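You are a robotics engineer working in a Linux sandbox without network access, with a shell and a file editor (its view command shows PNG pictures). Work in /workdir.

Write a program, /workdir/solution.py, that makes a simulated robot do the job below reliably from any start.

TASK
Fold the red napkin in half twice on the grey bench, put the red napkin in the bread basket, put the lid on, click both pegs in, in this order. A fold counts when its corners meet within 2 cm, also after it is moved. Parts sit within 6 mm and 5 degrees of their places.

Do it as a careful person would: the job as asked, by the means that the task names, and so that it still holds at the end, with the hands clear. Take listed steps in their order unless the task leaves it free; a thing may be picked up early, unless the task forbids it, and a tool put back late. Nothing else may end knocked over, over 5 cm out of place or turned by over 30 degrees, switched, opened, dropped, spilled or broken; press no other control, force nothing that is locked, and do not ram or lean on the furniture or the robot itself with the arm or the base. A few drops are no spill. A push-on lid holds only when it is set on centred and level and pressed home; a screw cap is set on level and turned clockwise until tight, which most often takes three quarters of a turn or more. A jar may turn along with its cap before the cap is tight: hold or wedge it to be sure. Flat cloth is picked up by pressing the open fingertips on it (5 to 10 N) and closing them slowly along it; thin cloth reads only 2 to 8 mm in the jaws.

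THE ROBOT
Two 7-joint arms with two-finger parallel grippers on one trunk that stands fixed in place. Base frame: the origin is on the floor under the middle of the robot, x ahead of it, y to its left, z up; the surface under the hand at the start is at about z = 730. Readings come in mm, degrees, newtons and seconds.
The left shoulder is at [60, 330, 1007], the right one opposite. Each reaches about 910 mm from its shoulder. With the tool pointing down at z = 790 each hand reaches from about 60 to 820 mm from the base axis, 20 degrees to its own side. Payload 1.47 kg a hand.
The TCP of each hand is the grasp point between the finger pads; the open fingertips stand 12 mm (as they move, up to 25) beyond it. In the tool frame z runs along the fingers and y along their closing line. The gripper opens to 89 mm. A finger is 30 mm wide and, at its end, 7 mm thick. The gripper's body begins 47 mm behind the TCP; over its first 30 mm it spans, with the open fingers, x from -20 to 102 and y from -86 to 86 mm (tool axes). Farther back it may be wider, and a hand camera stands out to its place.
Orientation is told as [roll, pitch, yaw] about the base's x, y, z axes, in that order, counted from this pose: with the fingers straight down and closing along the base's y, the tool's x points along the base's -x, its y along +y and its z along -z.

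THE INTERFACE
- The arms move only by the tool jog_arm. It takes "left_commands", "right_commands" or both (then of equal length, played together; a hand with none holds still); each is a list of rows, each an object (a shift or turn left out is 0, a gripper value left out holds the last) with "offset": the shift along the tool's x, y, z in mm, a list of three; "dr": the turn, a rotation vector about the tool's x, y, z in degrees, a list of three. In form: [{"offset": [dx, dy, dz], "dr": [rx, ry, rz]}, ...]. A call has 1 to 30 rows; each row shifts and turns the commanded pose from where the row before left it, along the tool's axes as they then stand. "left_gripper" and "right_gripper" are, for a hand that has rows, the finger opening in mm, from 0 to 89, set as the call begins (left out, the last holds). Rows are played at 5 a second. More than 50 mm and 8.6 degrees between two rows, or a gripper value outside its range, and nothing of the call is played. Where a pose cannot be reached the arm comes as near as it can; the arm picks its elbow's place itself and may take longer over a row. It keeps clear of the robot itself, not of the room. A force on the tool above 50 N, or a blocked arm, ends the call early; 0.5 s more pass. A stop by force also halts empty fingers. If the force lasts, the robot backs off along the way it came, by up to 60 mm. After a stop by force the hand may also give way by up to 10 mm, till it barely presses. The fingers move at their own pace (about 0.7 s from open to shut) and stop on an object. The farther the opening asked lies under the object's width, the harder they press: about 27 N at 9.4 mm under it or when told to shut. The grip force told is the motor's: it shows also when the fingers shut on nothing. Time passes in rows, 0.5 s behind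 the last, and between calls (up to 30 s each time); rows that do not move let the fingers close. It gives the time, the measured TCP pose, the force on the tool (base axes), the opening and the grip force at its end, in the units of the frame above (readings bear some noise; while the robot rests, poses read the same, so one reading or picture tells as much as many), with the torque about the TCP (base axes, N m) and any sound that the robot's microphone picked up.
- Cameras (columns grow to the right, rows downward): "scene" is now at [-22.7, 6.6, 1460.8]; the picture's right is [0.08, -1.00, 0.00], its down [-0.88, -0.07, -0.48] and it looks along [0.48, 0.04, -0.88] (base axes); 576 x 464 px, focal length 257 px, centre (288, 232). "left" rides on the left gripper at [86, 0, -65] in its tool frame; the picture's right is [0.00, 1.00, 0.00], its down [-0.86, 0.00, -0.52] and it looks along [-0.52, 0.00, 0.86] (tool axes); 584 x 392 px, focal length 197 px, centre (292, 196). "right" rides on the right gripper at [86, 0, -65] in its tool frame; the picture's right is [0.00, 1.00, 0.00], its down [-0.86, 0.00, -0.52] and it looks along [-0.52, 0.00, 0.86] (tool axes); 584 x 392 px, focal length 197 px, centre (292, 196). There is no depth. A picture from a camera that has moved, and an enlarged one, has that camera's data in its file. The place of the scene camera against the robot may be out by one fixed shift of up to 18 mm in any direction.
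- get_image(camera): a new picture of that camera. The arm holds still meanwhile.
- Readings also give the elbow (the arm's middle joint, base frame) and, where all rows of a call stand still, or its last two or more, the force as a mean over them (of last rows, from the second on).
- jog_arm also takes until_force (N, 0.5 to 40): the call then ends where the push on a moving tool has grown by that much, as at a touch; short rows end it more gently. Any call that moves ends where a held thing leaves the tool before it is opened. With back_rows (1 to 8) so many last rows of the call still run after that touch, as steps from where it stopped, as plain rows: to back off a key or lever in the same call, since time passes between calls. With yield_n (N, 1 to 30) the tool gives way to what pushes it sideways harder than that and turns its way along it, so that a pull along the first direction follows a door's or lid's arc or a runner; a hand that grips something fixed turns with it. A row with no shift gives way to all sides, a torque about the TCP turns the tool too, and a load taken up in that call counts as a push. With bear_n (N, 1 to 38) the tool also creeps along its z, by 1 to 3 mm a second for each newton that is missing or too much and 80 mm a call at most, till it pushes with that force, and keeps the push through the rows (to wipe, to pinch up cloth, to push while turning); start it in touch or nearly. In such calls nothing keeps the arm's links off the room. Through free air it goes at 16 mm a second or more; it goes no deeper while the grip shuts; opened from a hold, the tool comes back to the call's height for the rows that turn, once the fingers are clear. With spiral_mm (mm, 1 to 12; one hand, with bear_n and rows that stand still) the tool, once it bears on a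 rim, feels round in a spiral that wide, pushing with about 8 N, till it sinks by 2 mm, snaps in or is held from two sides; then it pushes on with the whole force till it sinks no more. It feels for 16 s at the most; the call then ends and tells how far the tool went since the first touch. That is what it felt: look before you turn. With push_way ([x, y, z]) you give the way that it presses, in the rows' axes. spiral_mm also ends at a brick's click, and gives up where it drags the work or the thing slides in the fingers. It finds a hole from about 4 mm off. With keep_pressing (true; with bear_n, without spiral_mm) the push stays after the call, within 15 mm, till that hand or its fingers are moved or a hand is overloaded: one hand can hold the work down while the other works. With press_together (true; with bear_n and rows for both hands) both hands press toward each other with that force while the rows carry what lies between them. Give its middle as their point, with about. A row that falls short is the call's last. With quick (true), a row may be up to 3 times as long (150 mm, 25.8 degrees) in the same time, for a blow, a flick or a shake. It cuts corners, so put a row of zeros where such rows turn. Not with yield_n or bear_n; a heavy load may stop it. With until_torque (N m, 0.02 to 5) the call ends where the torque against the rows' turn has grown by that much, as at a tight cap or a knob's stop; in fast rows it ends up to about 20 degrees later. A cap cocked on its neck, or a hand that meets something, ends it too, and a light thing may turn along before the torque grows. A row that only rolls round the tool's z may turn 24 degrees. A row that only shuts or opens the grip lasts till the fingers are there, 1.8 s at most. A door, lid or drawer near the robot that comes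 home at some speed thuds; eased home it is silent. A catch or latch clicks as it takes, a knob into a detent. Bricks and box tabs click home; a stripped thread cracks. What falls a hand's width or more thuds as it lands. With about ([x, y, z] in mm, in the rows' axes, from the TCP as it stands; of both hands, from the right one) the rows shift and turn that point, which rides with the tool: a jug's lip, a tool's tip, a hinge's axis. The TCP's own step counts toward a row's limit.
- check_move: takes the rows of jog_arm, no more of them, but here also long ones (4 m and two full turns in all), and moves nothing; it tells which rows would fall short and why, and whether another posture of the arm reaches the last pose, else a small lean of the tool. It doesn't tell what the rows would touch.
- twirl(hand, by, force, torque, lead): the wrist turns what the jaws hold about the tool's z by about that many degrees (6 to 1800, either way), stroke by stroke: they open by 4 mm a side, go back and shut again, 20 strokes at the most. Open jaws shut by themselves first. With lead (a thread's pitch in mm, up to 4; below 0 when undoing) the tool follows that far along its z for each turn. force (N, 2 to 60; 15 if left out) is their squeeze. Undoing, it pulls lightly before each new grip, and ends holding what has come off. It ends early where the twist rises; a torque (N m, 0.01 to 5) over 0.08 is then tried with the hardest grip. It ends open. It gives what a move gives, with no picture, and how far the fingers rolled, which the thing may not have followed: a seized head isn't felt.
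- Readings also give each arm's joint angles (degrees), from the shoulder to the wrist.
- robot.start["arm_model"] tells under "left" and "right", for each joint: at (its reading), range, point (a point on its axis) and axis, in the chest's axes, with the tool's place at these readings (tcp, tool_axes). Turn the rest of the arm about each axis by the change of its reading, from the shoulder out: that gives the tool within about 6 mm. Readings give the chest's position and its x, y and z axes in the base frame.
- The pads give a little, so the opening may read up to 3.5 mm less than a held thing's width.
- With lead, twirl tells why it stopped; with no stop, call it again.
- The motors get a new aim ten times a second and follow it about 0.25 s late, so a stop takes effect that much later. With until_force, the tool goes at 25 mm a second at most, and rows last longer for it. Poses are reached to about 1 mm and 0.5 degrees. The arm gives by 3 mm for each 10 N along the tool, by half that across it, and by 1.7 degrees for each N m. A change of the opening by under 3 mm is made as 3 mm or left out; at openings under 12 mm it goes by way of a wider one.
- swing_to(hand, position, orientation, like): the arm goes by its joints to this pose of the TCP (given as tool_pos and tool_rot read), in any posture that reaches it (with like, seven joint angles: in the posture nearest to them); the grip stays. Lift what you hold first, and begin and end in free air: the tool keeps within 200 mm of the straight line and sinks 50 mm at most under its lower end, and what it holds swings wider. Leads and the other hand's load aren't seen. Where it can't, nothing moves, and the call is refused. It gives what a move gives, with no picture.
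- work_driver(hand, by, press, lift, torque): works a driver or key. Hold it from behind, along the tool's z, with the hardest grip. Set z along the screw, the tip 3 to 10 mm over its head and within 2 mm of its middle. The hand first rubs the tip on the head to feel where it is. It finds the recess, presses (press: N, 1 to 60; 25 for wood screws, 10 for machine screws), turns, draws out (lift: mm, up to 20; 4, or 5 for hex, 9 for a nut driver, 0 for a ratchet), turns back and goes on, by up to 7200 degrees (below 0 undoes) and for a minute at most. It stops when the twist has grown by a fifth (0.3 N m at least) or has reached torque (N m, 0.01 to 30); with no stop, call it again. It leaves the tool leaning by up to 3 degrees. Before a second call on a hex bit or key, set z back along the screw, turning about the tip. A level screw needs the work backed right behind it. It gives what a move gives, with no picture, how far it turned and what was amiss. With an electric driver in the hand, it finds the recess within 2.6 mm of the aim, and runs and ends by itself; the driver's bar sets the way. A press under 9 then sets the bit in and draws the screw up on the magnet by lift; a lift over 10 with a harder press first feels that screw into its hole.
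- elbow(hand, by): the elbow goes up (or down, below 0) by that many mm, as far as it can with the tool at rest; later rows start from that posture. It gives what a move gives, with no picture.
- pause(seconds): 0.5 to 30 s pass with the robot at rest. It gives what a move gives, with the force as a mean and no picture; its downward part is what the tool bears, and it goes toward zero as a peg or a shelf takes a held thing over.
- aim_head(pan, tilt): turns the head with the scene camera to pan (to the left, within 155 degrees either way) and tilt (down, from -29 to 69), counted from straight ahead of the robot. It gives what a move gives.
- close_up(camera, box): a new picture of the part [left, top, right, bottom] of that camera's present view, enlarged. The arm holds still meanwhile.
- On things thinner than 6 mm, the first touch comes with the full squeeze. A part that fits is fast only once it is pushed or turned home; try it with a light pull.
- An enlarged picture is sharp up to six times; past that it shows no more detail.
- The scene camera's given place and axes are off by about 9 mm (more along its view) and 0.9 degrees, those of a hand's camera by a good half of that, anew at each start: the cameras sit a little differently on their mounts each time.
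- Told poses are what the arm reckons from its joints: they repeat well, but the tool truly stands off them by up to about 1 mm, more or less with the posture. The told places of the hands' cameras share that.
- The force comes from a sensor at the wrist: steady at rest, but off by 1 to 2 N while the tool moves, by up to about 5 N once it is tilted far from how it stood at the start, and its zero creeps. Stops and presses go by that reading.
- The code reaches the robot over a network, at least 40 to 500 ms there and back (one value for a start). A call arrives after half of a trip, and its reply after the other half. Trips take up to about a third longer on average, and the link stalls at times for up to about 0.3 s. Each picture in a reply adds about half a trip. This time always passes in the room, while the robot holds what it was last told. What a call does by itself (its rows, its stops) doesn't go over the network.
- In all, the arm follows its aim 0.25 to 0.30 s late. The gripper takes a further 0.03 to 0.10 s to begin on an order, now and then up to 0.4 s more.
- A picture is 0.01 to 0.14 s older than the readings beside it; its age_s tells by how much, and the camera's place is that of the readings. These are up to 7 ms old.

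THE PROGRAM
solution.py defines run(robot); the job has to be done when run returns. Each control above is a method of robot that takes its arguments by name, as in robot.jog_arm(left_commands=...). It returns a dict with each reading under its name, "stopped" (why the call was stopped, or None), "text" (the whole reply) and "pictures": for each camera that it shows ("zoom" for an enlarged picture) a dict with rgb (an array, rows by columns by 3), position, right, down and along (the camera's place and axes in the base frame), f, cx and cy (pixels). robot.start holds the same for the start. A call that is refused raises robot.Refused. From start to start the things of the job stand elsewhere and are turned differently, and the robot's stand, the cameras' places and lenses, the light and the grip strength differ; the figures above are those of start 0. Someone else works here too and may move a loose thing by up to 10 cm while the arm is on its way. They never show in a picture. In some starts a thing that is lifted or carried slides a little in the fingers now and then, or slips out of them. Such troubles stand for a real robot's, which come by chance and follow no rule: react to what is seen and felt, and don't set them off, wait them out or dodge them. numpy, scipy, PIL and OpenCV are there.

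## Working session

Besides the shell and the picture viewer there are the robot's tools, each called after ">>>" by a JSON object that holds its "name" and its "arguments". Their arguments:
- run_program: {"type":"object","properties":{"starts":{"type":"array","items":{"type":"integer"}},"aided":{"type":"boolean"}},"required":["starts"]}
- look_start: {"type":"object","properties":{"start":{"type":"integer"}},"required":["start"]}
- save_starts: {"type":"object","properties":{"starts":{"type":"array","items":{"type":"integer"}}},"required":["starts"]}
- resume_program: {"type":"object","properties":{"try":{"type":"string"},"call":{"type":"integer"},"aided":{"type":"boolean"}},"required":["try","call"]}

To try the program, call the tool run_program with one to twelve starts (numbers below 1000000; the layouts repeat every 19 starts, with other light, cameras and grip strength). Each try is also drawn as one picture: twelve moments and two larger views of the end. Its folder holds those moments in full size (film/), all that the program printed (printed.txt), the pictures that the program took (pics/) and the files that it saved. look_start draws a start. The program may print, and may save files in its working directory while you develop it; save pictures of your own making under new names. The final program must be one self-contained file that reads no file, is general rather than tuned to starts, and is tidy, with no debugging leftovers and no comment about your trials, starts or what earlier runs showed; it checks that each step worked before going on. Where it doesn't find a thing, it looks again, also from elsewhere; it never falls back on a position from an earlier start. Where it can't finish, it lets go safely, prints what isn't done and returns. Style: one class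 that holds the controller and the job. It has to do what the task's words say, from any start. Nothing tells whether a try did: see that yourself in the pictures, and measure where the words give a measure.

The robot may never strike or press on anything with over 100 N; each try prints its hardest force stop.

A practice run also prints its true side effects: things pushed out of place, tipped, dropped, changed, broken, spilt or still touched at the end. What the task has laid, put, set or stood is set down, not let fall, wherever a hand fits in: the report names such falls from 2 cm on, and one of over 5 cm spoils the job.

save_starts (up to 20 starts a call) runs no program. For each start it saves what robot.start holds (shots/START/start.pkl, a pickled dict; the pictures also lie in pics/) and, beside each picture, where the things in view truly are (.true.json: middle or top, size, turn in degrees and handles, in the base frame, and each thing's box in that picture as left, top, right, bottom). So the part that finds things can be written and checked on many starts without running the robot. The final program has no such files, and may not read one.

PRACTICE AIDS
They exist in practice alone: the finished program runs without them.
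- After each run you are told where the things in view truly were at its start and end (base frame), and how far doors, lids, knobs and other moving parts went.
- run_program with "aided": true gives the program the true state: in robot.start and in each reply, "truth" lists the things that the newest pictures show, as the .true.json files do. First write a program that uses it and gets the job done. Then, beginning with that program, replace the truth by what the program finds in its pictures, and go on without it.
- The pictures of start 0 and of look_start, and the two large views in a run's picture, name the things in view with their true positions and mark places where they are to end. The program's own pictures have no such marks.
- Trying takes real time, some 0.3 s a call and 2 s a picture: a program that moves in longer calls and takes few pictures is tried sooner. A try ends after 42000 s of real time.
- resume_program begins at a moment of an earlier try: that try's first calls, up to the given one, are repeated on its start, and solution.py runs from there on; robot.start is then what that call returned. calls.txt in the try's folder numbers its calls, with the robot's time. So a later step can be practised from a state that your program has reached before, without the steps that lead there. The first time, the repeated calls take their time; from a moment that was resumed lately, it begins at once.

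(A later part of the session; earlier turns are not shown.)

```bash
cd /workdir && cat > solution.py << 'EOF'
import numpy as np, os, time, pickle
from scipy.spatial.transform import Rotation as Rot
R0=np.diag([-1.,1,-1])
def rotm(rpy): return Rot.from_euler('xyz',rpy,degrees=True).as_matrix()@R0
class C:
    def __init__(s,robot): s.r=robot; s.st=robot.start
    def pose(s,h): return np.array(s.st[h+'_tool_pos'],float), rotm(s.st[h+'_tool_rot'])
    def rows(s,h,p,R,n):
        p0,Ra=s.pose(h)
        rv=Rot.from_matrix(Ra.T@R).as_rotvec()/n
        out=[];Rc=Ra
        for i in range(n):
            out.append(dict(offset=(Rc.T@(p-p0)/n).tolist(),dr=np.degrees(rv).tolist()))
            Rc=Rc@Rot.from_rotvec(rv).as_matrix()
        return out
    def move(s,h,p,rpy,**kw):
        p=np.array(p,float);R=rotm(rpy);p0,Ra=s.pose(h)
        n=int(max(np.linalg.norm(p-p0)/45,np.degrees(Rot.from_matrix(Ra.T@R).magnitude())/8))+1
        t=time.time()
        s.st=s.r.jog_arm(**{h+'_commands':s.rows(h,p,R,n)},**kw)
        print('move',h,p,rpy,'->',s.st[h+'_tool_pos'],s.st[h+'_tool_rot'],s.st['stopped'],s.st['time_s'],round(time.time()-t,1),list(s.st['pictures']))
def run(robot):
    print(os.getcwd(),os.listdir('.'))
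    c=C(robot)
    print(robot.start.get('truth'))
    c.move('left',[430,30,950],[0,0,0]);print(c.st['text']);print(c.st.keys())
    t=time.time();r=robot.get_image(camera='left');print(r['text'],r.keys(),time.time()-t)
    t=time.time();r=robot.close_up(camera='left',box=[192,10,392,210]);print(r['text'],r.keys(),time.time()-t,{k:(v if k!='rgb' else v.shape) for k,v in r['pictures']['zoom'].items()})
    c.move('left',[380,410,950],[0,20,0])
    robot.get_image(camera='left')
    r=robot.close_up(camera='scene',box=[240,180,340,280]);print({k:(v if k!='rgb' else v.shape) for k,v in r['pictures']['zoom'].items()})
    r=robot.close_up(camera='scene',box=[355,170,475,280]);print({k:(v if k!='rgb' else v.shape) for k,v in r['pictures']['zoom'].items()})
    c.move('left',[450,230,830],[0,0,0])
    robot.get_image(camera='left')
    r=robot.close_up(camera='scene',box=[115,170,255,290])
    robot.close_up(camera='left',box=[192,10,392,210])
    c.move('right',[450,-345,900],[0,20,0])
    robot.get_image(camera='right')
    r=robot.close_up(camera='right',box=[0,0,584,392]);print({k:(v if k!='rgb' else v.shape) for k,v in r['pictures']['zoom'].items()})
    r=robot.check_move(left_commands=[dict(offset=[-600,0,0])]);print(r)
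    c.move('left',[450,230,830],[0,0,0],left_gripper=0)
    robot.get_image(camera='left')
EOF
```

```text
(no output)
```

>>> {"name": "run_program", "arguments": {"starts": [0], "aided": true}}

```text
start 0: the program ran to its end; ended at 12 s after 17 calls; force stops 0; side effects: none; picture: runs/002_start0/film.png
truly, at the start (base frame, mm): red napkin middle [426.0, 38.0, 750.0], its own corners [[520.0, 85.0, 731.0], [451.0, -18.0, 731.0], [446.0, -89.0, 735.0], [336.0, 157.0, 731.0]], 30% lying open; grey bench top [475.0, 40.0, 730.0], turned -90.0 degrees; bread basket top [450.0, -345.0, 734.0], turned -55.0 degrees; bread basket middle [450.0, -345.0, 757.0], turned -55.0 degrees; woven basket lid middle [383.0, 411.0, 757.0], turned -104.0 degrees; red lid peg middle [394.0, 187.0, 740.0], turned 7.0 degrees; red lid peg middle [235.0, 171.0, 740.0], turned -21.0 degrees
truly, at the end (base frame, mm): red napkin middle [426.0, 38.0, 750.0], its own corners [[520.0, 85.0, 731.0], [451.0, -18.0, 731.0], [446.0, -89.0, 735.0], [336.0, 157.0, 731.0]], 30% lying open; grey bench top [475.0, 40.0, 730.0], turned -90.0 degrees; bread basket top [450.0, -345.0, 734.0], turned -55.0 degrees; bread basket middle [450.0, -345.0, 757.0], turned -55.0 degrees; woven basket lid middle [383.0, 411.0, 757.0], turned -104.0 degrees; red lid peg middle [394.0, 187.0, 740.0], turned 7.0 degrees; red lid peg middle [235.0, 171.0, 740.0], turned -21.0 degrees
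   6.6, 1460.8]), 'right': array([ 0.0828, -0.9966,  0.    ]), 'down': array([-0.8759, -0.0727, -0.4769]), 'along': array([ 0.4753,  0.0395, -0.879 ]), 'f': 1192.2, 'cx': 278.7, 'cy': 241.3, 'age_s': 0.131, 'rgb': (464, 576, 3)}
{'position': array([ -22.7,    6.6, 1460.8]), 'right': array([ 0.0828, -0.9966,  0.    ]), 'down': array([-0.8759, -0.0727, -0.4769]), 'along': array([ 0.4753,  0.0395, -0.879 ]), 'f': 1083.8, 'cx': -247.7, 'cy': 261.5, 'age_s': 0.101, 'rgb': (464, 576, 3)}
move left [450. 230. 830.] [0, 0, 0] -> [450.9, 231.1, 829.3] [0.0, 0.1, 0.3] None 7.6 3.7 []
move right [ 450. -345.  900.] [0, 20, 0] -> [449.5, -345.2, 899.8] [0.3, 20.3, 0.1] None 9.9 3.0 []
{'position': array([ 391.3, -344.2,  989.6]), 'right': array([4.0e-04, 1.0e+00, 3.6e-03]), 'down': array([ 0.9823, -0.001 ,  0.1874]), 'along': array([ 0.1874,  0.0035, -0.9823]), 'f': 196.6, 'cx': 292.0, 'cy': 196.0, 'age_s': 0.127, 'rgb': (392, 584, 3)}
{'stopped': None, 'text': 'left hand would fall short: row 1 (row 1: joint 7 at its end (1 is at the shoulder); short by 277.0 mm and 0.0 degrees; no clear posture reaches the last pose from here)', 'left hand would fall short': 'row 1 (row 1: joint 7 at its end (1 is at the shoulder); short by 277.0 mm and 0.0 degrees; no clear posture reaches the last pose from here)', 'truth': [{'name': 'red napkin', 'centre': [426.0, 38.0, 750.0], 'corners': [[298.0, 19.0, 738.0], [446.0, -89.0, 735.0], [520.0, 85.0, 731.0], [336.0, 157.0, 731.0]], 'top_z': 790.0, 'own_corners': [[520.0, 85.0, 731.0], [451.0, -18.0, 731.0], [446.0, -89.0, 735.0], [336.0, 157.0, 731.0]], 'lies_open': 0.3}, {'name': 'grey bench', 'top': [475.0, 40.0, 730.0], 'size': [1380.0, 580.0], 'yaw': -90.0}, {'name': 'bread basket', 'top': [450.0, -345.0, 734.0], 'size': [220.0, 220.0], 'yaw':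 -55.0}, {'name': 'bread basket', 'centre': [450.0, -345.0, 757.0], 'size': [244.0, 314.0, 54.0], 'yaw': -55.0, 'tilt': 0, 'foot_top_z': [730.0, 784.0]}, {'name': 'woven basket lid', 'centre': [383.0, 411.0, 757.0], 'size': [257.0, 318.0, 54.0], 'yaw': -104.0, 'tilt': 0, 'foot_top_z': [730.0, 784.0]}, {'name': 'red lid peg', 'centre': [394.0, 187.0, 740.0], 'size': [21.0, 21.0, 46.0], 'yaw': 7.0, 'tilt': 90, 'foot_top_z': [730.0, 751.0]}, {'name': 'red lid peg', 'centre': [235.0, 171.0, 740.0], 'size': [21.0, 21.0, 46.0], 'yaw': -21.0, 'tilt': 90, 'foot_top_z': [730.0, 751.0]}], 'pictures': {}}
move left [450. 230. 830.] [0, 0, 0] -> [450.1, 229.8, 830.7] [-0.1, 0.0, -0.2] None 11.4 1.7 []
```

```bash
cd /workdir; ls -R runs | head -80; cat runs/002_start0/printed.txt | cut -c1-700; cat runs/002_start0/calls.txt | cut -c1-300
```

```text
runs:
002_start0

runs/002_start0:
calls.txt
film
film.png
pics
printed.txt
solution.py

runs/002_start0/film:
00_0s.png
01_0s.png
02_5s.png
03_5s.png
04_5s.png
05_5s.png
06_10s.png
07_10s.png
08_10s.png
09_10s.png
10_12s.png
11_12s.png

runs/002_start0/pics:
000_left.json
000_left.png
000_right.json
000_right.png
000_scene.json
000_scene.png
002_left.json
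002_left.png
003_zoom.json
003_zoom.png
006_left.json
006_left.png
007_zoom.json
007_zoom.png
008_zoom.json
008_zoom.png
010_left.json
010_left.png
011_zoom.json
011_zoom.png
012_zoom.json
012_zoom.png
014_right.json
014_right.png
015_zoom.json
015_zoom.png
019_left.json
019_left.png
/workdir/runs/002_start0 ['.link', 'solution.py', 'printed.txt', 'pics']
[{'name': 'red napkin', 'centre': [426.0, 38.0, 750.0], 'corners': [[298.0, 19.0, 738.0], [446.0, -89.0, 735.0], [520.0, 85.0, 731.0], [336.0, 157.0, 731.0]], 'top_z': 790.0, 'own_corners': [[520.0, 85.0, 731.0], [451.0, -18.0, 731.0], [446.0, -89.0, 735.0], [336.0, 157.0, 731.0]], 'lies_open': 0.3}, {'name': 'grey bench', 'top': [475.0, 40.0, 730.0], 'size': [1380.0, 580.0], 'yaw': -90.0}, {'name': 'bread basket', 'top': [450.0, -345.0, 734.0], 'size': [220.0, 220.0], 'yaw': -55.0}, {'name': 'bread basket', 'centre': [450.0, -345.0, 757.0], 'size': [244.0, 314.0, 54.0], 'yaw': -55.0, 'tilt': 0, 'foot_top_z': [730.0, 784.0]}, {'name': 'woven basket lid', 'centre': [383.0, 411.0, 757.0], 'siz
move left [430.  30. 950.] [0, 0, 0] -> [431.0, 30.8, 950.4] [0.0, 0.0, 0.0] None 2.3 3.9 []
time_s: 2.3
left_tool_pos: [431.0, 30.8, 950.4]
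left_tool_rot: [0.0, 0.0, 0.0]
left_ft_force: [-0.1, 0.1, 0.1]
left_torque: [-0.01, -0.01, -0.02]
left_opening: 88.8
left_finger_force: 0.1
left_joint angles: [44.9, 2.3, -6.1, 117.0, 0.3, 60.6, -141.3]
left_elbow: [109.1, 288.9, 1298.0]
right_tool_pos: [418.6, -198.7, 1034.7]
right_tool_rot: [-0.1, -0.1, 0.2]
right_ft_force: [-0.1, 0.4, 0.1]
right_torque: [-0.07, -0.01, 0.01]
right_opening: 88.8
right_finger_force: 0.0
right_joint angles: [80.2, -31.2, -48.0, 123.8, -23.2, 79.1, -138.9]
right_elbow: [78.1, -455.9, 1276.1]
left joints allow a turn about the tool's z of: [30.0, -310.0]
chest position: [0.0, 0.0, 1007.1]
chest axes: [[1.0, 0.0, 0.0], [0.0, 1.0, 0.0], [0.0, 0.0, 1.0]]
head pan, tilt: [4.7, 61.5]
dict_keys(['stopped', 'text', 'time_s', 'left_tool_pos', 'left_tool_rot', 'left_ft_force', 'left_torque', 'left_opening', 'left_finger_force', 'left_joint angles', 'left_elbow', 'right_tool_pos', 'right_tool_rot', 'right_ft_force', 'right_torque', 'right_opening', 'right_finger_force', 'right_joint angles', 'right_elbow', "left joints allow a turn about the tool's z of", 'chest position', 'chest axes', 'head pan, tilt', 'truth', 'pictures'])
taken dict_keys(['stopped', 'text', 'taken', 'truth', 'pictures']) 0.957817792892456
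1.96 times; it has an f, cx and cy of its own dict_keys(['stopped', 'text', '1.96 times; it has an f, cx and cy of its own', 'truth', 'pictures']) 0.9309816360473633 {'position': array([ 345.4,   31.1, 1015.5]), 'right': array([-0.0015,  1.    ,  0.0011]), 'down': array([8.567e-01, 6.000e-04, 5.158e-01]), 'along': array([ 0.5158,  0.0017, -0.8567]), 'f': 385.3, 'cx': 292.0, 'cy': 364.6, 'age_s': 0.108, 'rgb': (392, 584, 3)}
move left [380. 410. 950.] [0, 20, 0] -> [379.3, 408.9, 950.0] [0.0, 19.9, -0.3] None 5.1 4.2 []
{'position': array([ -22.7,    6.6, 1460.8]), 'right': array([ 0.0828, -0.9966,  0.    ]), 'down': array([-0.8759, -0.0727, -0.4769]), 'along': array([ 0.4753,  0.0395, -0.879 ]), 'f': 1192.2, 'cx': 278.7, 'cy': 241.3, 'age_s': 0.131, 'rgb': (464, 576, 3)}
{'position': array([ -22.7,    6.6, 1460.8]), 'right': array([ 0.0828, -0.9966,  0.    ]), 'down': array([-0.8759, -0.0727, -0.4769]), 'along': array([ 0.4753,  0.0395, -0.879 ]), 'f': 1083.8, 'cx': -247.7, 'cy': 261.5, 'age_s': 0.101, 'rgb': (464, 576, 3)}
move left [450. 230. 830.] [0, 0, 0] -> [450.9, 231.1, 829.3] [0.0, 0.1, 0.3] None 7.6 3.7 []
move right [ 450. -345.  900.] [0, 20, 0] -> [449.5, -345.2, 899.8] [0.3, 20.3, 0.1] None 9.9 3.0 []
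{'position': array([ 391.3, -344.2,  989.6]), 'right': array([4.0e-04, 1.0e+00, 3.6e-03]), 'down': array([ 0.9823, -0.001 ,  0.1874]), 'along': array([ 0.1874,  0.0035, -0.9823]), 'f': 196.6, 'cx': 292.0, 'cy': 196.0, 'age_s': 0.127, 'rgb': (392, 584, 3)}
{'stopped': None, 'text': 'left hand would fall short: row 1 (row 1: joint 7 at its end (1 is at the shoulder); short by 277.0 mm and 0.0 degrees; no clear posture reaches the last pose from here)', 'left hand would fall short': 'row 1 (row 1: joint 7 at its end (1 is at the shoulder); short by 277.0 mm and 0.0 degrees; no clear posture reaches the last pose from here)', 'truth': [{'name': 'red napkin', 'centre': [426.0, 38.0, 750.0], 'corners': [[298.0, 19.0, 738.0], [446.0, -89.0, 735.0], [520.0, 85.0, 731.0], [336.0, 157.0, 731.0]], 'top_z': 790.0, 'own_corners': [[520.0, 85.0, 731.0], [451.0, -18.0, 731.0], [446.0, -89.0, 735.0], [336.0, 157.0, 731.0]], 'lies_open': 0.3}, {'name': 'grey 
move left [450. 230. 830.] [0, 0, 0] -> [450.1, 229.8, 830.7] [-0.1, 0.0, -0.2] None 11.4 1.7 []
1 2.3 s jog_arm
2 2.4 s get_image
3 2.6 s close_up
4 5.1 s jog_arm
5 5.2 s get_image
6 5.4 s close_up
7 5.5 s close_up
8 7.6 s jog_arm
9 7.7 s get_image
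10 7.9 s close_up
11 8.1 s close_up
12 9.9 s jog_arm
13 10.0 s get_image
14 10.2 s close_up
15 10.4 s check_move
16 11.4 s jog_arm
17 11.5 s get_image
```

View /workdir/runs/002_start0/film.png

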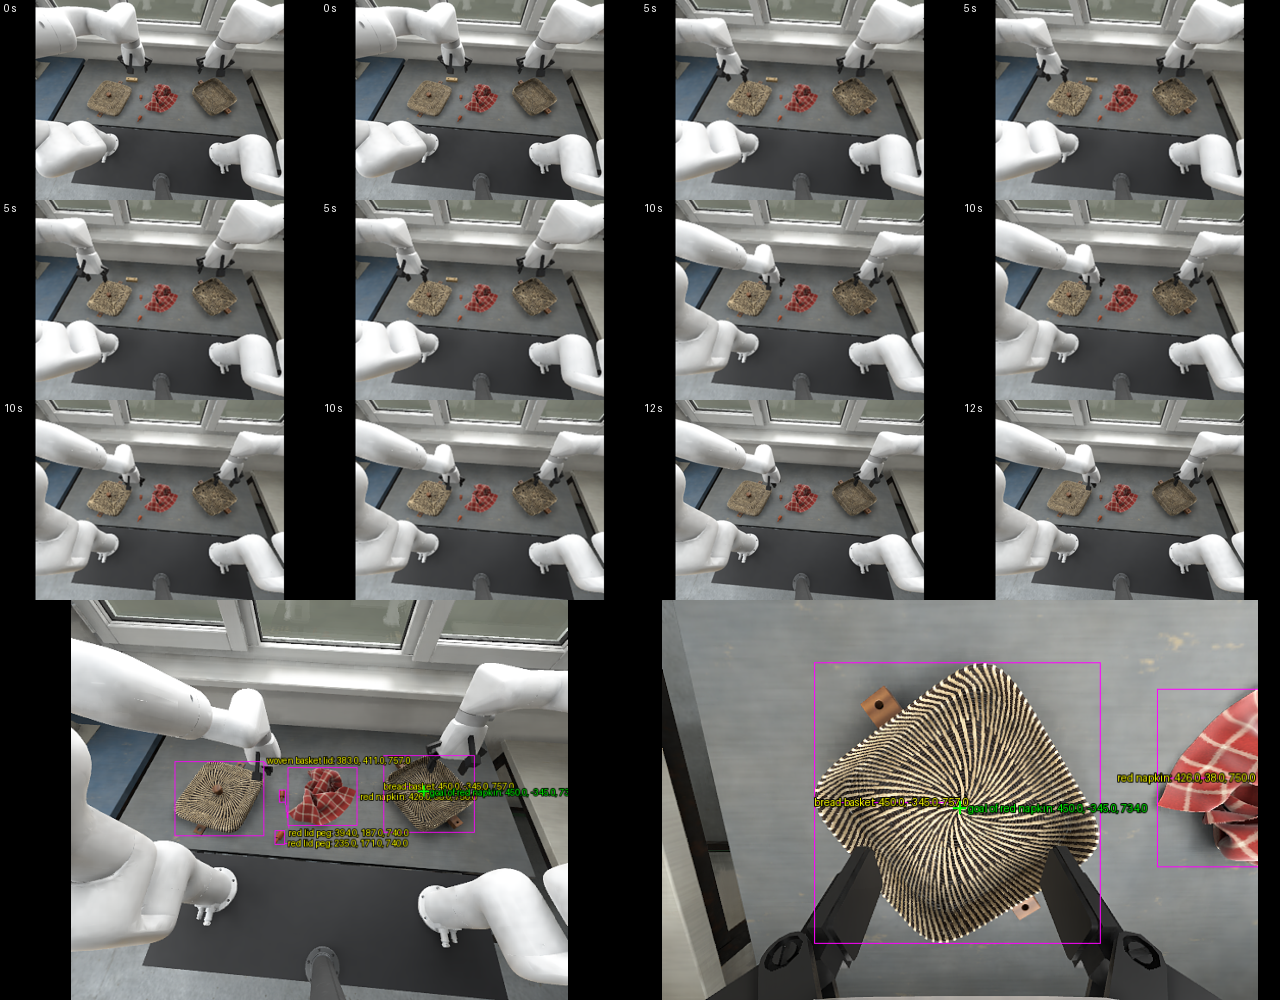

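```bash
cd /workdir && cat > mont.py << 'EOF'
import sys
from PIL import Image, ImageDraw
def mont(files,out,cols=3,scale=1.0):
    ims=[Image.open(f).convert('RGB') for f in files]
    ims=[i.resize((int(i.width*scale),int(i.height*scale)),Image.LANCZOS) for i in ims]
    w=max(i.width for i in ims);h=max(i.height for i in ims)
    rows=(len(ims)+cols-1)//cols
    W=Image.new('RGB',(w*min(cols,len(ims)),h*rows))
    d=ImageDraw.Draw(W)
    for k,(i,f) in enumerate(zip(ims,files)):
        W.paste(i,((k%cols)*w,(k//cols)*h))
        d.text(((k%cols)*w+3,(k//cols)*h+3),'/'.join(p for p in f.split('/')[-3:] if p not in('runs','pics'))[:-4],fill=(0,255,255))
    W.save(out)
if __name__=='__main__':
    mont(sys.argv[3:],'/workdir/view/m.png',int(sys.argv[1]),float(sys.argv[2]))
EOF
cd runs/002_start0/pics; python3 /workdir/mont.py 3 1 003_zoom.png 006_left.png 007_zoom.png 008_zoom.png 010_left.png 011_zoom.png 012_zoom.png 014_right.png 019_left.png
```

```text
(no output)
```

View /workdir/view/m.png

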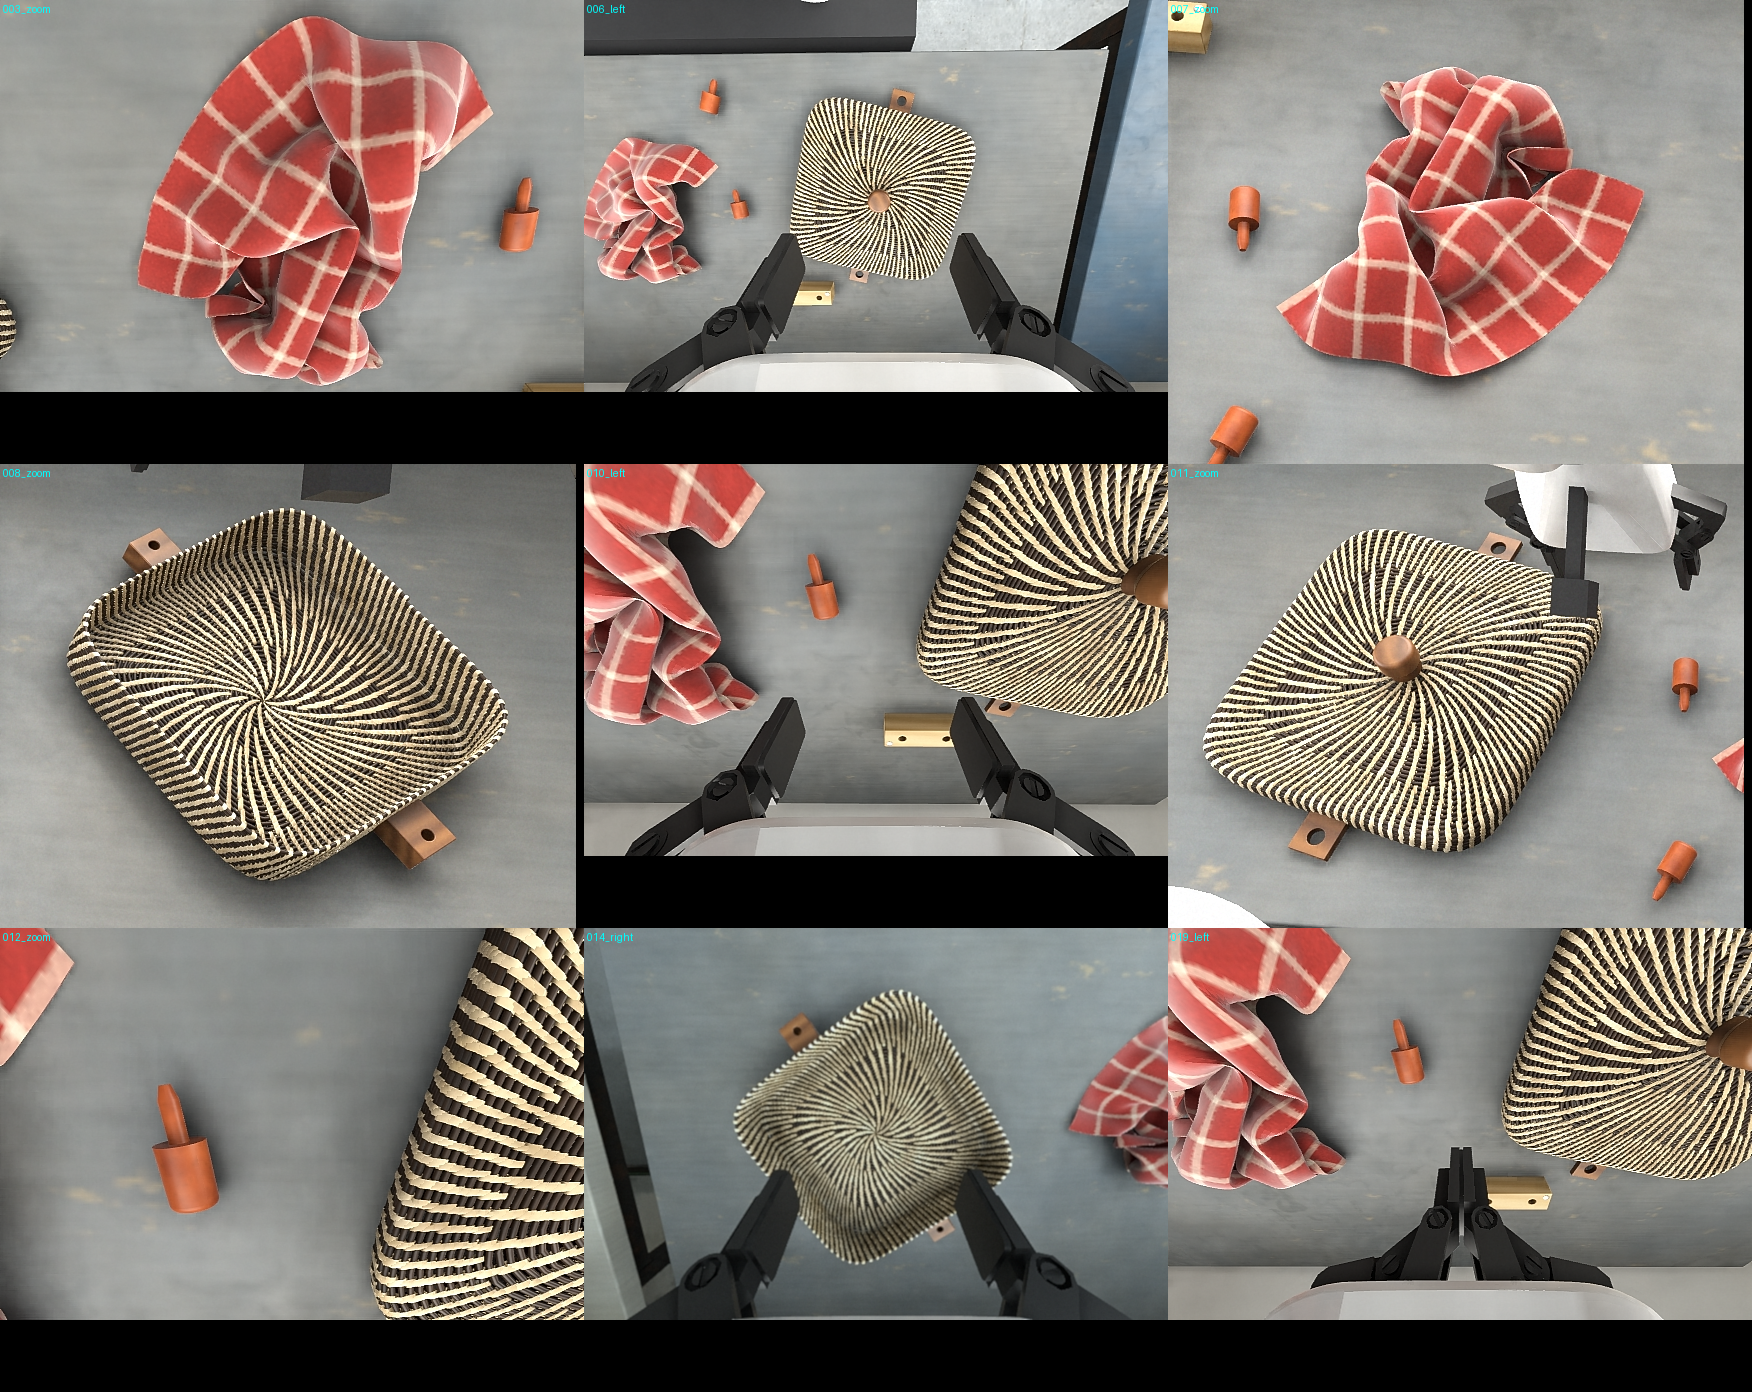

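```bash
mkdir -p /workdir/dev && cd /workdir && cat > dev/base.py << 'EOF'
import numpy as np, time, cv2
from scipy.spatial.transform import Rotation as Rot
R0=np.diag([-1.,1,-1]); UP=np.array([0,0,1.])
TIP=25.
def rotm(rpy): return Rot.from_euler('xyz',rpy,degrees=True).as_matrix()@R0
def rpy_of(R): return Rot.from_matrix(R@R0).as_euler('xyz',degrees=True)
def turn(axis,deg): 
    a=np.array(axis,float); return Rot.from_rotvec(a/np.linalg.norm(a)*np.radians(deg)).as_matrix()
def V(*a): return np.array(a,float)
def unit(v): v=np.array(v,float); return v/np.linalg.norm(v)
class C:
    """poses are given for the closed finger tip"""
    def __init__(s,robot): s.r=robot; s.st=dict(robot.start); s.t0=time.time()
    def sync(s):
        if 'left_tool_pos' not in s.st: s.st.update(s.r.pause(seconds=0.5))
    def pose(s,h):
        R=rotm(s.st[h+'_tool_rot']); return np.array(s.st[h+'_tool_pos'],float)+R[:,2]*TIP,R
    def log(s,tag,hs,t):
        print(f"[{s.st['time_s']:.1f} real {time.time()-t:.1f}] {tag}",s.st['stopped'] or '')
        for h in hs:
            print('    ',h,s.pose(h)[0].round(1),s.st[h+'_tool_rot'],'F',s.st[h+'_ft_force'],'open',s.st[h+'_opening'],s.st[h+'_finger_force'],'J',np.round(s.st[h+'_joint angles']).astype(int).tolist())
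        for l in s.st['text'].split('\n'):
            if not l.startswith(('time_s','left_','right_','chest','head','left joints allow','right joints allow')): print('     >',l)
    def path(s,tag='',step=45,ang=8,grip={},hold=0,n=None,**kw):
        ways={h:kw.pop(h) for h in('left','right') if h in kw}
        ways={h:(w if isinstance(w,list) else [w]) for h,w in ways.items()}
        cur={h:s.pose(h) for h in ways}; rows={h:[] for h in ways}
        for k in range(len(next(iter(ways.values())))):
            tg={}
            for h in ways:
                p,R=ways[h][k]
                tg[h]=(cur[h][0] if p is None else np.array(p,float),cur[h][1] if R is None else R)
            m=n or max(int(max(np.linalg.norm(tg[h][0]-cur[h][0])/step,np.degrees(Rot.from_matrix(cur[h][1].T@tg[h][1]).magnitude())/ang))+1 for h in ways)
            for h in ways:
                p0,Ra=cur[h]; p,R=tg[h]; rv=Rot.from_matrix(Ra.T@R).as_rotvec()/m; Rc=Ra
                for i in range(m):
                    Rn=Rc@Rot.from_rotvec(rv).as_matrix()
                    rows[h].append(dict(offset=(Rc.T@((p-p0)/m-TIP*(Rn[:,2]-Rc[:,2]))).tolist(),dr=np.degrees(rv).tolist())); Rc=Rn
            cur=tg
        for h in ways: rows[h]+=[dict(offset=[0,0,0])]*hold
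        N=len(next(iter(rows.values())));t=time.time()
        for a in range(0,N,30):
            s.st.update(s.r.jog_arm(**{h+'_commands':rows[h][a:a+30] for h in ways},**{h+'_gripper':g for h,g in grip.items()},**kw))
            if s.st['stopped']: break
        s.log(tag,ways,t)
    def still(s,tag,hs,n=3,grip={},**kw):
        t=time.time()
        s.st.update(s.r.jog_arm(**{h+'_commands':[dict(offset=[0,0,0])]*n for h in hs},**{h+'_gripper':g for h,g in grip.items()},**kw)); s.log(tag,hs,t)
    def swing(s,h,p,R,like=None):
        t=time.time();p=np.array(p,float)-R[:,2]*TIP
        kw={} if like is None else dict(like=[float(x) for x in like])
        s.st.update(s.r.swing_to(hand=h,position=p.tolist(),orientation=rpy_of(R).tolist(),**kw)); s.log('swing',[h],t)
    def zoom(s,p,half):
        if not hasattr(s,'cam'): s.cam=s.r.get_image(camera='scene')['pictures']['scene']
        c=s.cam; d=np.array(p,float)-c['position']; z=d@c['along']
        u=c['cx']+c['f']*(d@c['right'])/z; v=c['cy']+c['f']*(d@c['down'])/z; r=c['f']*half/z
        o=s.r.close_up(camera='scene',box=[int(max(0,u-r*1.24)),int(max(0,v-r)),int(min(575,u+r*1.24)),int(min(463,v+r))])
        s.truth=o.get('truth')
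        nk=s.nap()
        if nk: print('   NAP',nk.get('own_corners'),nk.get('lies_open'),nk.get('top_z'),{k:v for k,v in nk.items() if k not in('own_corners','lies_open','top_z','name','box')})
        return o['pictures']['zoom']
    def nap(s):
        for t in s.truth or []:
            if t['name']=='red napkin': return t
LR=['left','right']
EOF
cat > dev/e1.py << 'EOF'
def run(robot):
    c=C(robot)
    pl=V(340,137,730); pr=V(428,-80,730)
    Rl=rotm([0,0,100]); Rr=rotm([0,0,-25])
    c.path('above',left=(pl+UP*60,Rl),right=(pr+UP*60,Rr),grip=dict(left=35,right=35))
    c.zoom([420,30,760],200)
    c.path('down',left=(pl-UP*3,Rl),until_force=4)
    c.path('down',right=(pr-UP*3,Rr),until_force=4)
    robot.close_up(camera='left',box=[217,150,367,250]);robot.close_up(camera='right',box=[217,150,367,250])
    c.still('close',LR,5,grip=dict(left=0,right=0),bear_n=7)
    robot.close_up(camera='left',box=[217,150,367,250]);robot.close_up(camera='right',box=[217,150,367,250])
    c.path('lift',left=(pl+UP*60,Rl),right=(pr+UP*60,Rr),step=20)
    robot.close_up(camera='left',box=[217,150,367,250]);robot.close_up(camera='right',box=[217,150,367,250])
    c.zoom([420,30,760],200)
    c.path('lift',left=(V(500,130,1080),rotm([0,0,90])),right=(V(500,-115,1080),rotm([0,0,-90])),step=30)
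    c.zoom([500,0,900],250);robot.get_image(camera='left')
    c.still('wait',LR,5)
    c.zoom([500,0,900],250)
EOF
cat dev/base.py dev/e1.py > solution.py
```

```text
(no output)
```

>>> {"name": "run_program", "arguments": {"starts": [0], "aided": true}}

```text
start 0: the program ran to its end; ended at 21 s after 19 calls; force stops 0; side effects: bread napkin is still touched; picture: runs/003_start0/film.png
truly, at the start (base frame, mm): red napkin middle [426.0, 38.0, 750.0], its own corners [[520.0, 85.0, 731.0], [451.0, -18.0, 731.0], [446.0, -89.0, 735.0], [336.0, 157.0, 731.0]], 30% lying open; grey bench top [475.0, 40.0, 730.0], turned -90.0 degrees; bread basket top [450.0, -345.0, 734.0], turned -55.0 degrees; bread basket middle [450.0, -345.0, 757.0], turned -55.0 degrees; woven basket lid middle [383.0, 411.0, 757.0], turned -104.0 degrees; red lid peg middle [394.0, 187.0, 740.0], turned 7.0 degrees; red lid peg middle [235.0, 171.0, 740.0], turned -21.0 degrees
truly, at the end (base frame, mm): red napkin middle [508.0, 95.0, 908.0], its own corners [[493.0, 118.0, 818.0], [474.0, 120.0, 731.0], [465.0, 68.0, 810.0], [519.0, 125.0, 1091.0]], 11% lying open; grey bench top [475.0, 40.0, 730.0], turned -90.0 degrees; bread basket top [450.0, -345.0, 734.0], turned -55.0 degrees; bread basket middle [450.0, -345.0, 757.0], turned -55.0 degrees; woven basket lid middle [383.0, 411.0, 757.0], turned -104.0 degrees; red lid peg middle [394.0, 187.0, 740.0], turned 7.0 degrees; red lid peg middle [235.0, 171.0, 740.0], turned -21.0 degrees
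ies on the row's line, as far along as the tool got
[10.4 real 20.4] down stopped in row 2 (right hand): the force on the tool changed by as much as was asked; the commanded pose now lies on the row's line, as far along as the tool got
     right [428.2 -80.5 730.8] [0.1, -0.1, -25.1] F [0.3, 0.1, 0.9] open 34.4 0.0 J [78, 25, -42, 133, 32, 32, -144]
     > stopped in row 2 (right hand): the force on the tool changed by as much as was asked; the commanded pose now lies on the row's line, as far along as the tool got
[13.2 real 20.5] close 
     left [341.4 135.8 732.4] [-0.4, 0.1, 99.6] F [-0.8, 1.0, 6.7] open 2.0 27.1 J [30, 4, 4, 156, -1, 20, -45]
     right [428.3 -79.2 730.6] [0.2, 0.0, -25.0] F [-1.8, -0.1, 7.6] open 1.2 27.0 J [78, 25, -42, 133, 32, 32, -144]
[15.0 real 11.3] lift 
     left [339.6 137.3 787. ] [0.0, 0.0, 100.1] F [0.1, 0.1, -0.3] open 2.0 26.5 J [30, -8, 4, 155, 1, 33, -46]
     right [427.4 -80.8 787.6] [0.0, -0.1, -25.1] F [-0.3, 0.0, -0.1] open 1.2 26.8 J [84, 15, -50, 133, 19, 39, -134]
   NAP [[520.0, 85.0, 731.0], [452.0, -18.0, 731.0], [444.0, -86.0, 778.0], [359.0, 141.0, 799.0]] 0.27 811.0 {'centre': [428.0, 40.0, 758.0], 'corners': [[315.0, 12.0, 767.0], [444.0, -86.0, 778.0], [512.0, 99.0, 731.0], [330.0, 136.0, 786.0]]}
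[18.6 real 24.6] lift stopped in row 12 (right hand): the held thing left the tool; the commanded pose is now the measured one
     left [ 501.2  129.3 1079.2] [0.1, -0.2, 90.0] F [0.1, 0.4, -0.2] open 2.0 26.5 J [26, 2, -1, 92, 0, 86, -66]
     right [ 501.6 -114.1 1080.4] [0.1, -0.3, -90.0] F [0.0, -0.2, -0.3] open 0.0 22.2 J [89, 8, -68, 90, 7, 87, -70]
     > stopped in row 12 (right hand): the held thing left the tool; the commanded pose is now the measured one
   NAP [[498.0, 173.0, 830.0], [481.0, 158.0, 731.0], [459.0, 119.0, 813.0], [519.0, 125.0, 1091.0]] 0.13 1101.0 {'centre': [511.0, 120.0, 910.0], 'corners': [[450.0, 162.0, 765.0], [497.0, 38.0, 813.0], [617.0, 160.0, 823.0], [608.0, 188.0, 838.0]]}
[20.7 real 12.8] wait 
     left [ 501.   129.4 1079.1] [0.1, -0.2, 90.0] F [0.1, 0.5, -0.2] open 2.0 27.0 J [26, 2, -1, 92, 0, 86, -66]
     right [ 501.4 -113.8 1080.4] [0.0, -0.4, -89.8] F [-0.2, 0.1, 0.1] open 0.0 21.6 J [89, 8, -68, 90, 7, 87, -70]
   NAP [[494.0, 116.0, 818.0], [474.0, 120.0, 731.0], [466.0, 66.0, 810.0], [519.0, 125.0, 1091.0]] 0.11 1101.0 {'centre': [508.0, 94.0, 908.0], 'corners': [[467.0, 2.0, 826.0], [497.0, -10.0, 826.0], [596.0, 150.0, 814.0], [583.0, 177.0, 826.0]]}
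```

```bash
cd /workdir; head -12 runs/003_start0/printed.txt | cut -c1-250; cd runs/003_start0/pics; python3 /workdir/mont.py 4 0.8 $(ls *.png | grep -v ^000)
```

```text
[3.3 real 5.9] above 
     left [339.5 137.5 789.4] [0.2, -0.1, 100.3] F [0.0, 0.2, -0.3] open 34.8 0.0 J [31, -8, 4, 155, 1, 34, -46]
     right [429.1 -80.4 790.3] [-0.1, -0.1, -25.2] F [-0.2, -0.1, 0.1] open 34.4 0.1 J [88, 16, -53, 132, 20, 40, -136]
   NAP [[520.0, 85.0, 731.0], [451.0, -18.0, 731.0], [446.0, -89.0, 735.0], [336.0, 157.0, 731.0]] 0.3 790.0 {'centre': [426.0, 38.0, 750.0], 'corners': [[298.0, 19.0, 738.0], [446.0, -89.0, 735.0], [520.0, 85.0, 731.0], [336.0, 157.0, 731.0]]}
[7.0 real 14.7] down stopped in row 2 (left hand): the force on the tool changed by as much as was asked; the commanded pose now lies on the row's line, as far along as the tool got
     left [341.  136.1 731.1] [-0.3, -0.1, 99.6] F [-0.1, 0.3, 1.4] open 34.8 0.2 J [30, 4, 4, 156, -2, 20, -45]
     > stopped in row 2 (left hand): the force on the tool changed by as much as was asked; the commanded pose now lies on the row's line, as far along as the tool got
[10.4 real 20.4] down stopped in row 2 (right hand): the force on the tool changed by as much as was asked; the commanded pose now lies on the row's line, as far along as the tool got
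     right [428.2 -80.5 730.8] [0.1, -0.1, -25.1] F [0.3, 0.1, 0.9] open 34.4 0.0 J [78, 25, -42, 133, 32, 32, -144]
     > stopped in row 2 (right hand): the force on the tool changed by as much as was asked; the commanded pose now lies on the row's line, as far along as the tool got
[13.2 real 20.5] close 
     left [341.4 135.8 732.4] [-0.4, 0.1, 99.6] F [-0.8, 1.0, 6.7] open 2.0 27.1 J [30, 4, 4, 156, -1, 20, -45]
```

View /workdir/view/m.png

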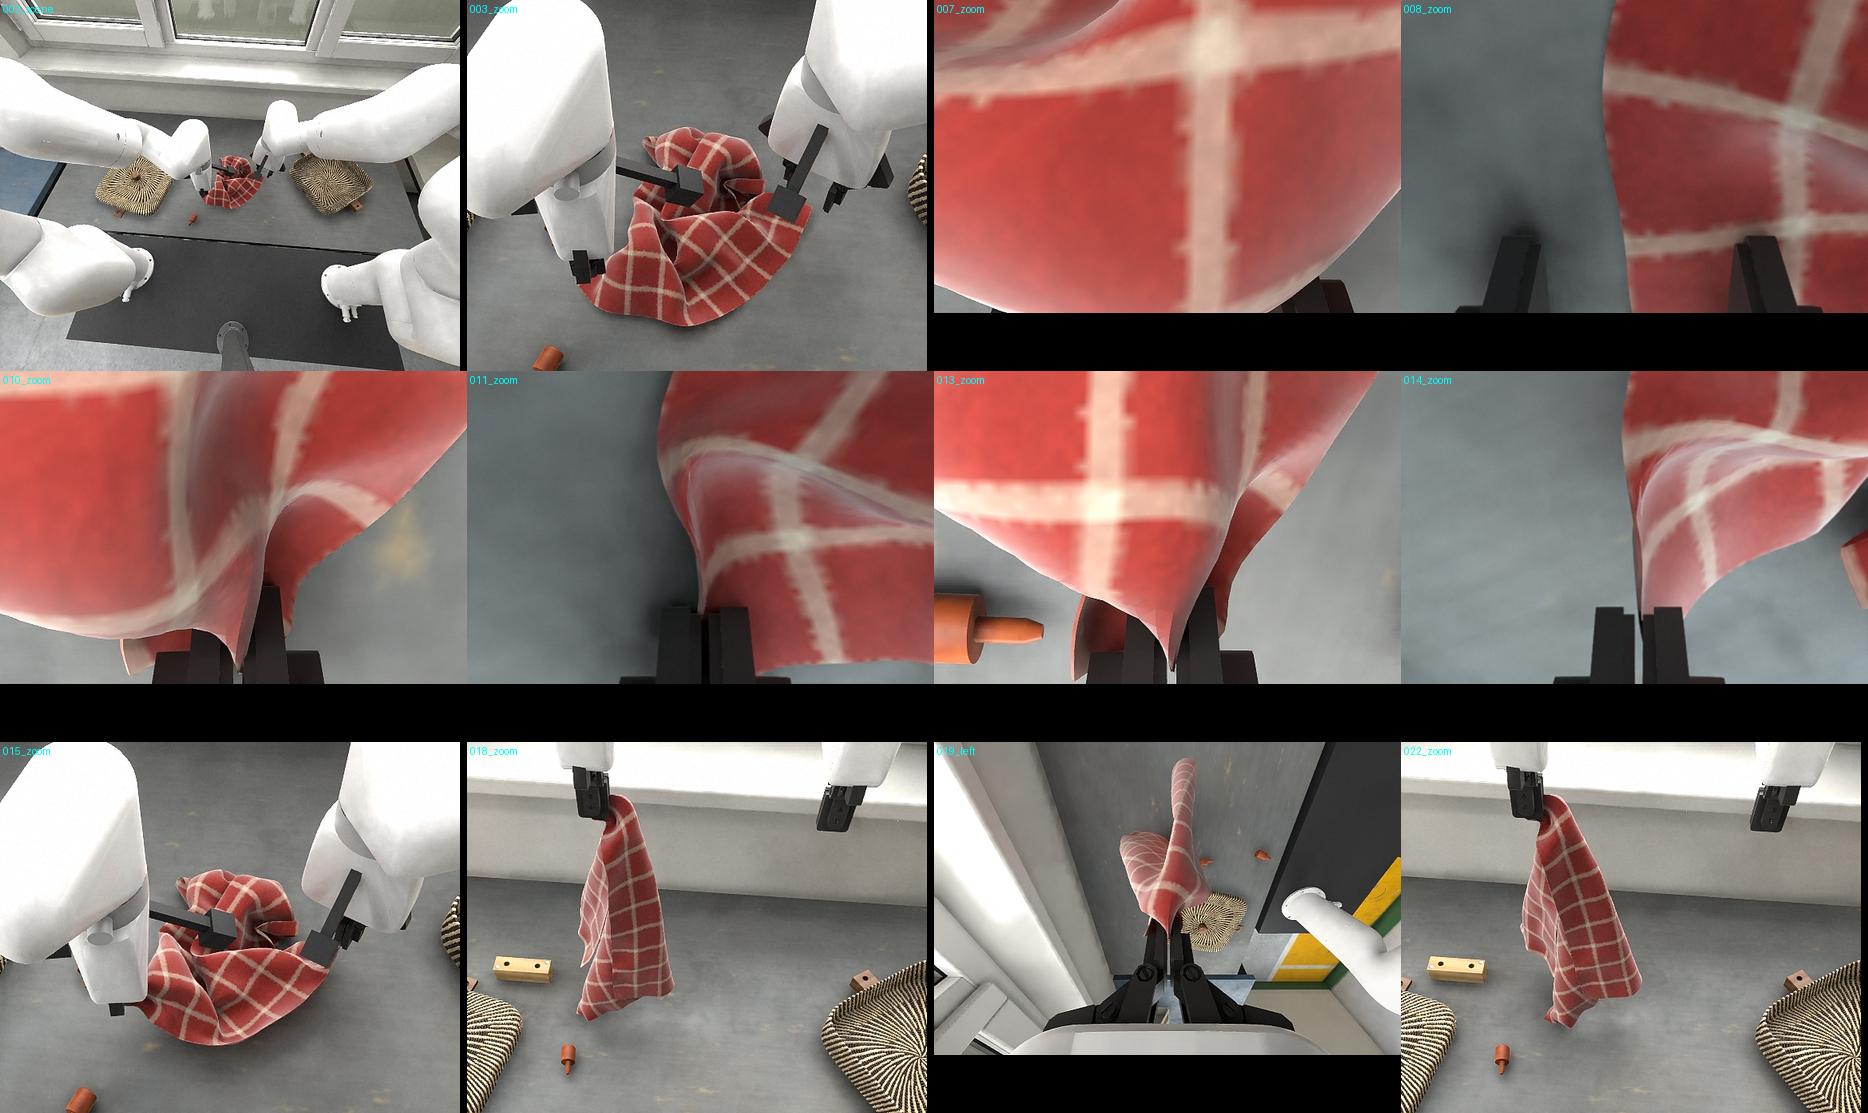

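```bash
cd /workdir && cat > dev/e2.py << 'EOF'
import os
def variant(): return int(os.getcwd().split('start')[-1].split('_')[0])//19
def run(robot):
    c=C(robot); k=variant(); print('variant',k,time.ctime())
    # corner 3 at (336,157) bisector towards -y ; corner 2 at (446,-89)
    bl=unit([0.05,-1,0]); br=unit([-0.34,0.94,0])
    ins,op=[(28,35),(22,30),(35,45),(25,55)][k]
    pl=V(336,157,730)+bl*ins; pr=V(446,-89,730)+br*ins
    Rl=rotm([0,0,93]); Rr=rotm([0,0,-70])
    c.path('above',left=(pl+UP*60+V(0,30,0),Rl),right=(pr+UP*60,Rr),grip=dict(left=op,right=op))
    c.path('above',left=(pl+UP*6,Rl),right=(pr+UP*6,Rr))
    c.still('touch',LR,2,bear_n=7)
    robot.close_up(camera='right',box=[217,170,367,270])
    c.still('close',LR,3,grip=dict(left=0,right=0),bear_n=7)
    robot.close_up(camera='right',box=[217,170,367,270])
    c.path('lift',left=[(pl+UP*60,Rl),(V(330,155,1060),rotm([0,0,90]))],right=[(pr+UP*60,Rr),(V(330,-95,1060),rotm([0,0,-90]))],step=35)
    c.zoom([330,30,900],220)
    for i in range(3):
        c.path('stretch',left=(V(330,160+5*i,1060),None),right=(V(330,-100-5*i,1060),None),hold=2)
        c.zoom([330,30,900],220)
        if abs(c.st['left_ft_force'][1])>1.5: break
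    yl=c.pose('left')[0][1]-2; yr=c.pose('right')[0][1]+2
    way=[(300,1020),(400,900),(520,790),(600,745),(620,736)]
    c.path('lay',left=[(V(x,yl-35,z),None) for x,z in way],right=[(V(x,yr-35,z),None) for x,z in way],step=35)
    c.zoom([480,0,730],200)
    c.still('open',LR,1,grip=dict(left=40,right=40))
    c.path('up',left=(V(620,yl+40,850),None),right=(V(620,yr-100,850),None))
    c.zoom([480,0,730],180)
    print(time.ctime())
EOF
cat dev/base.py dev/e2.py > solution.py
```

```text
(no output)
```

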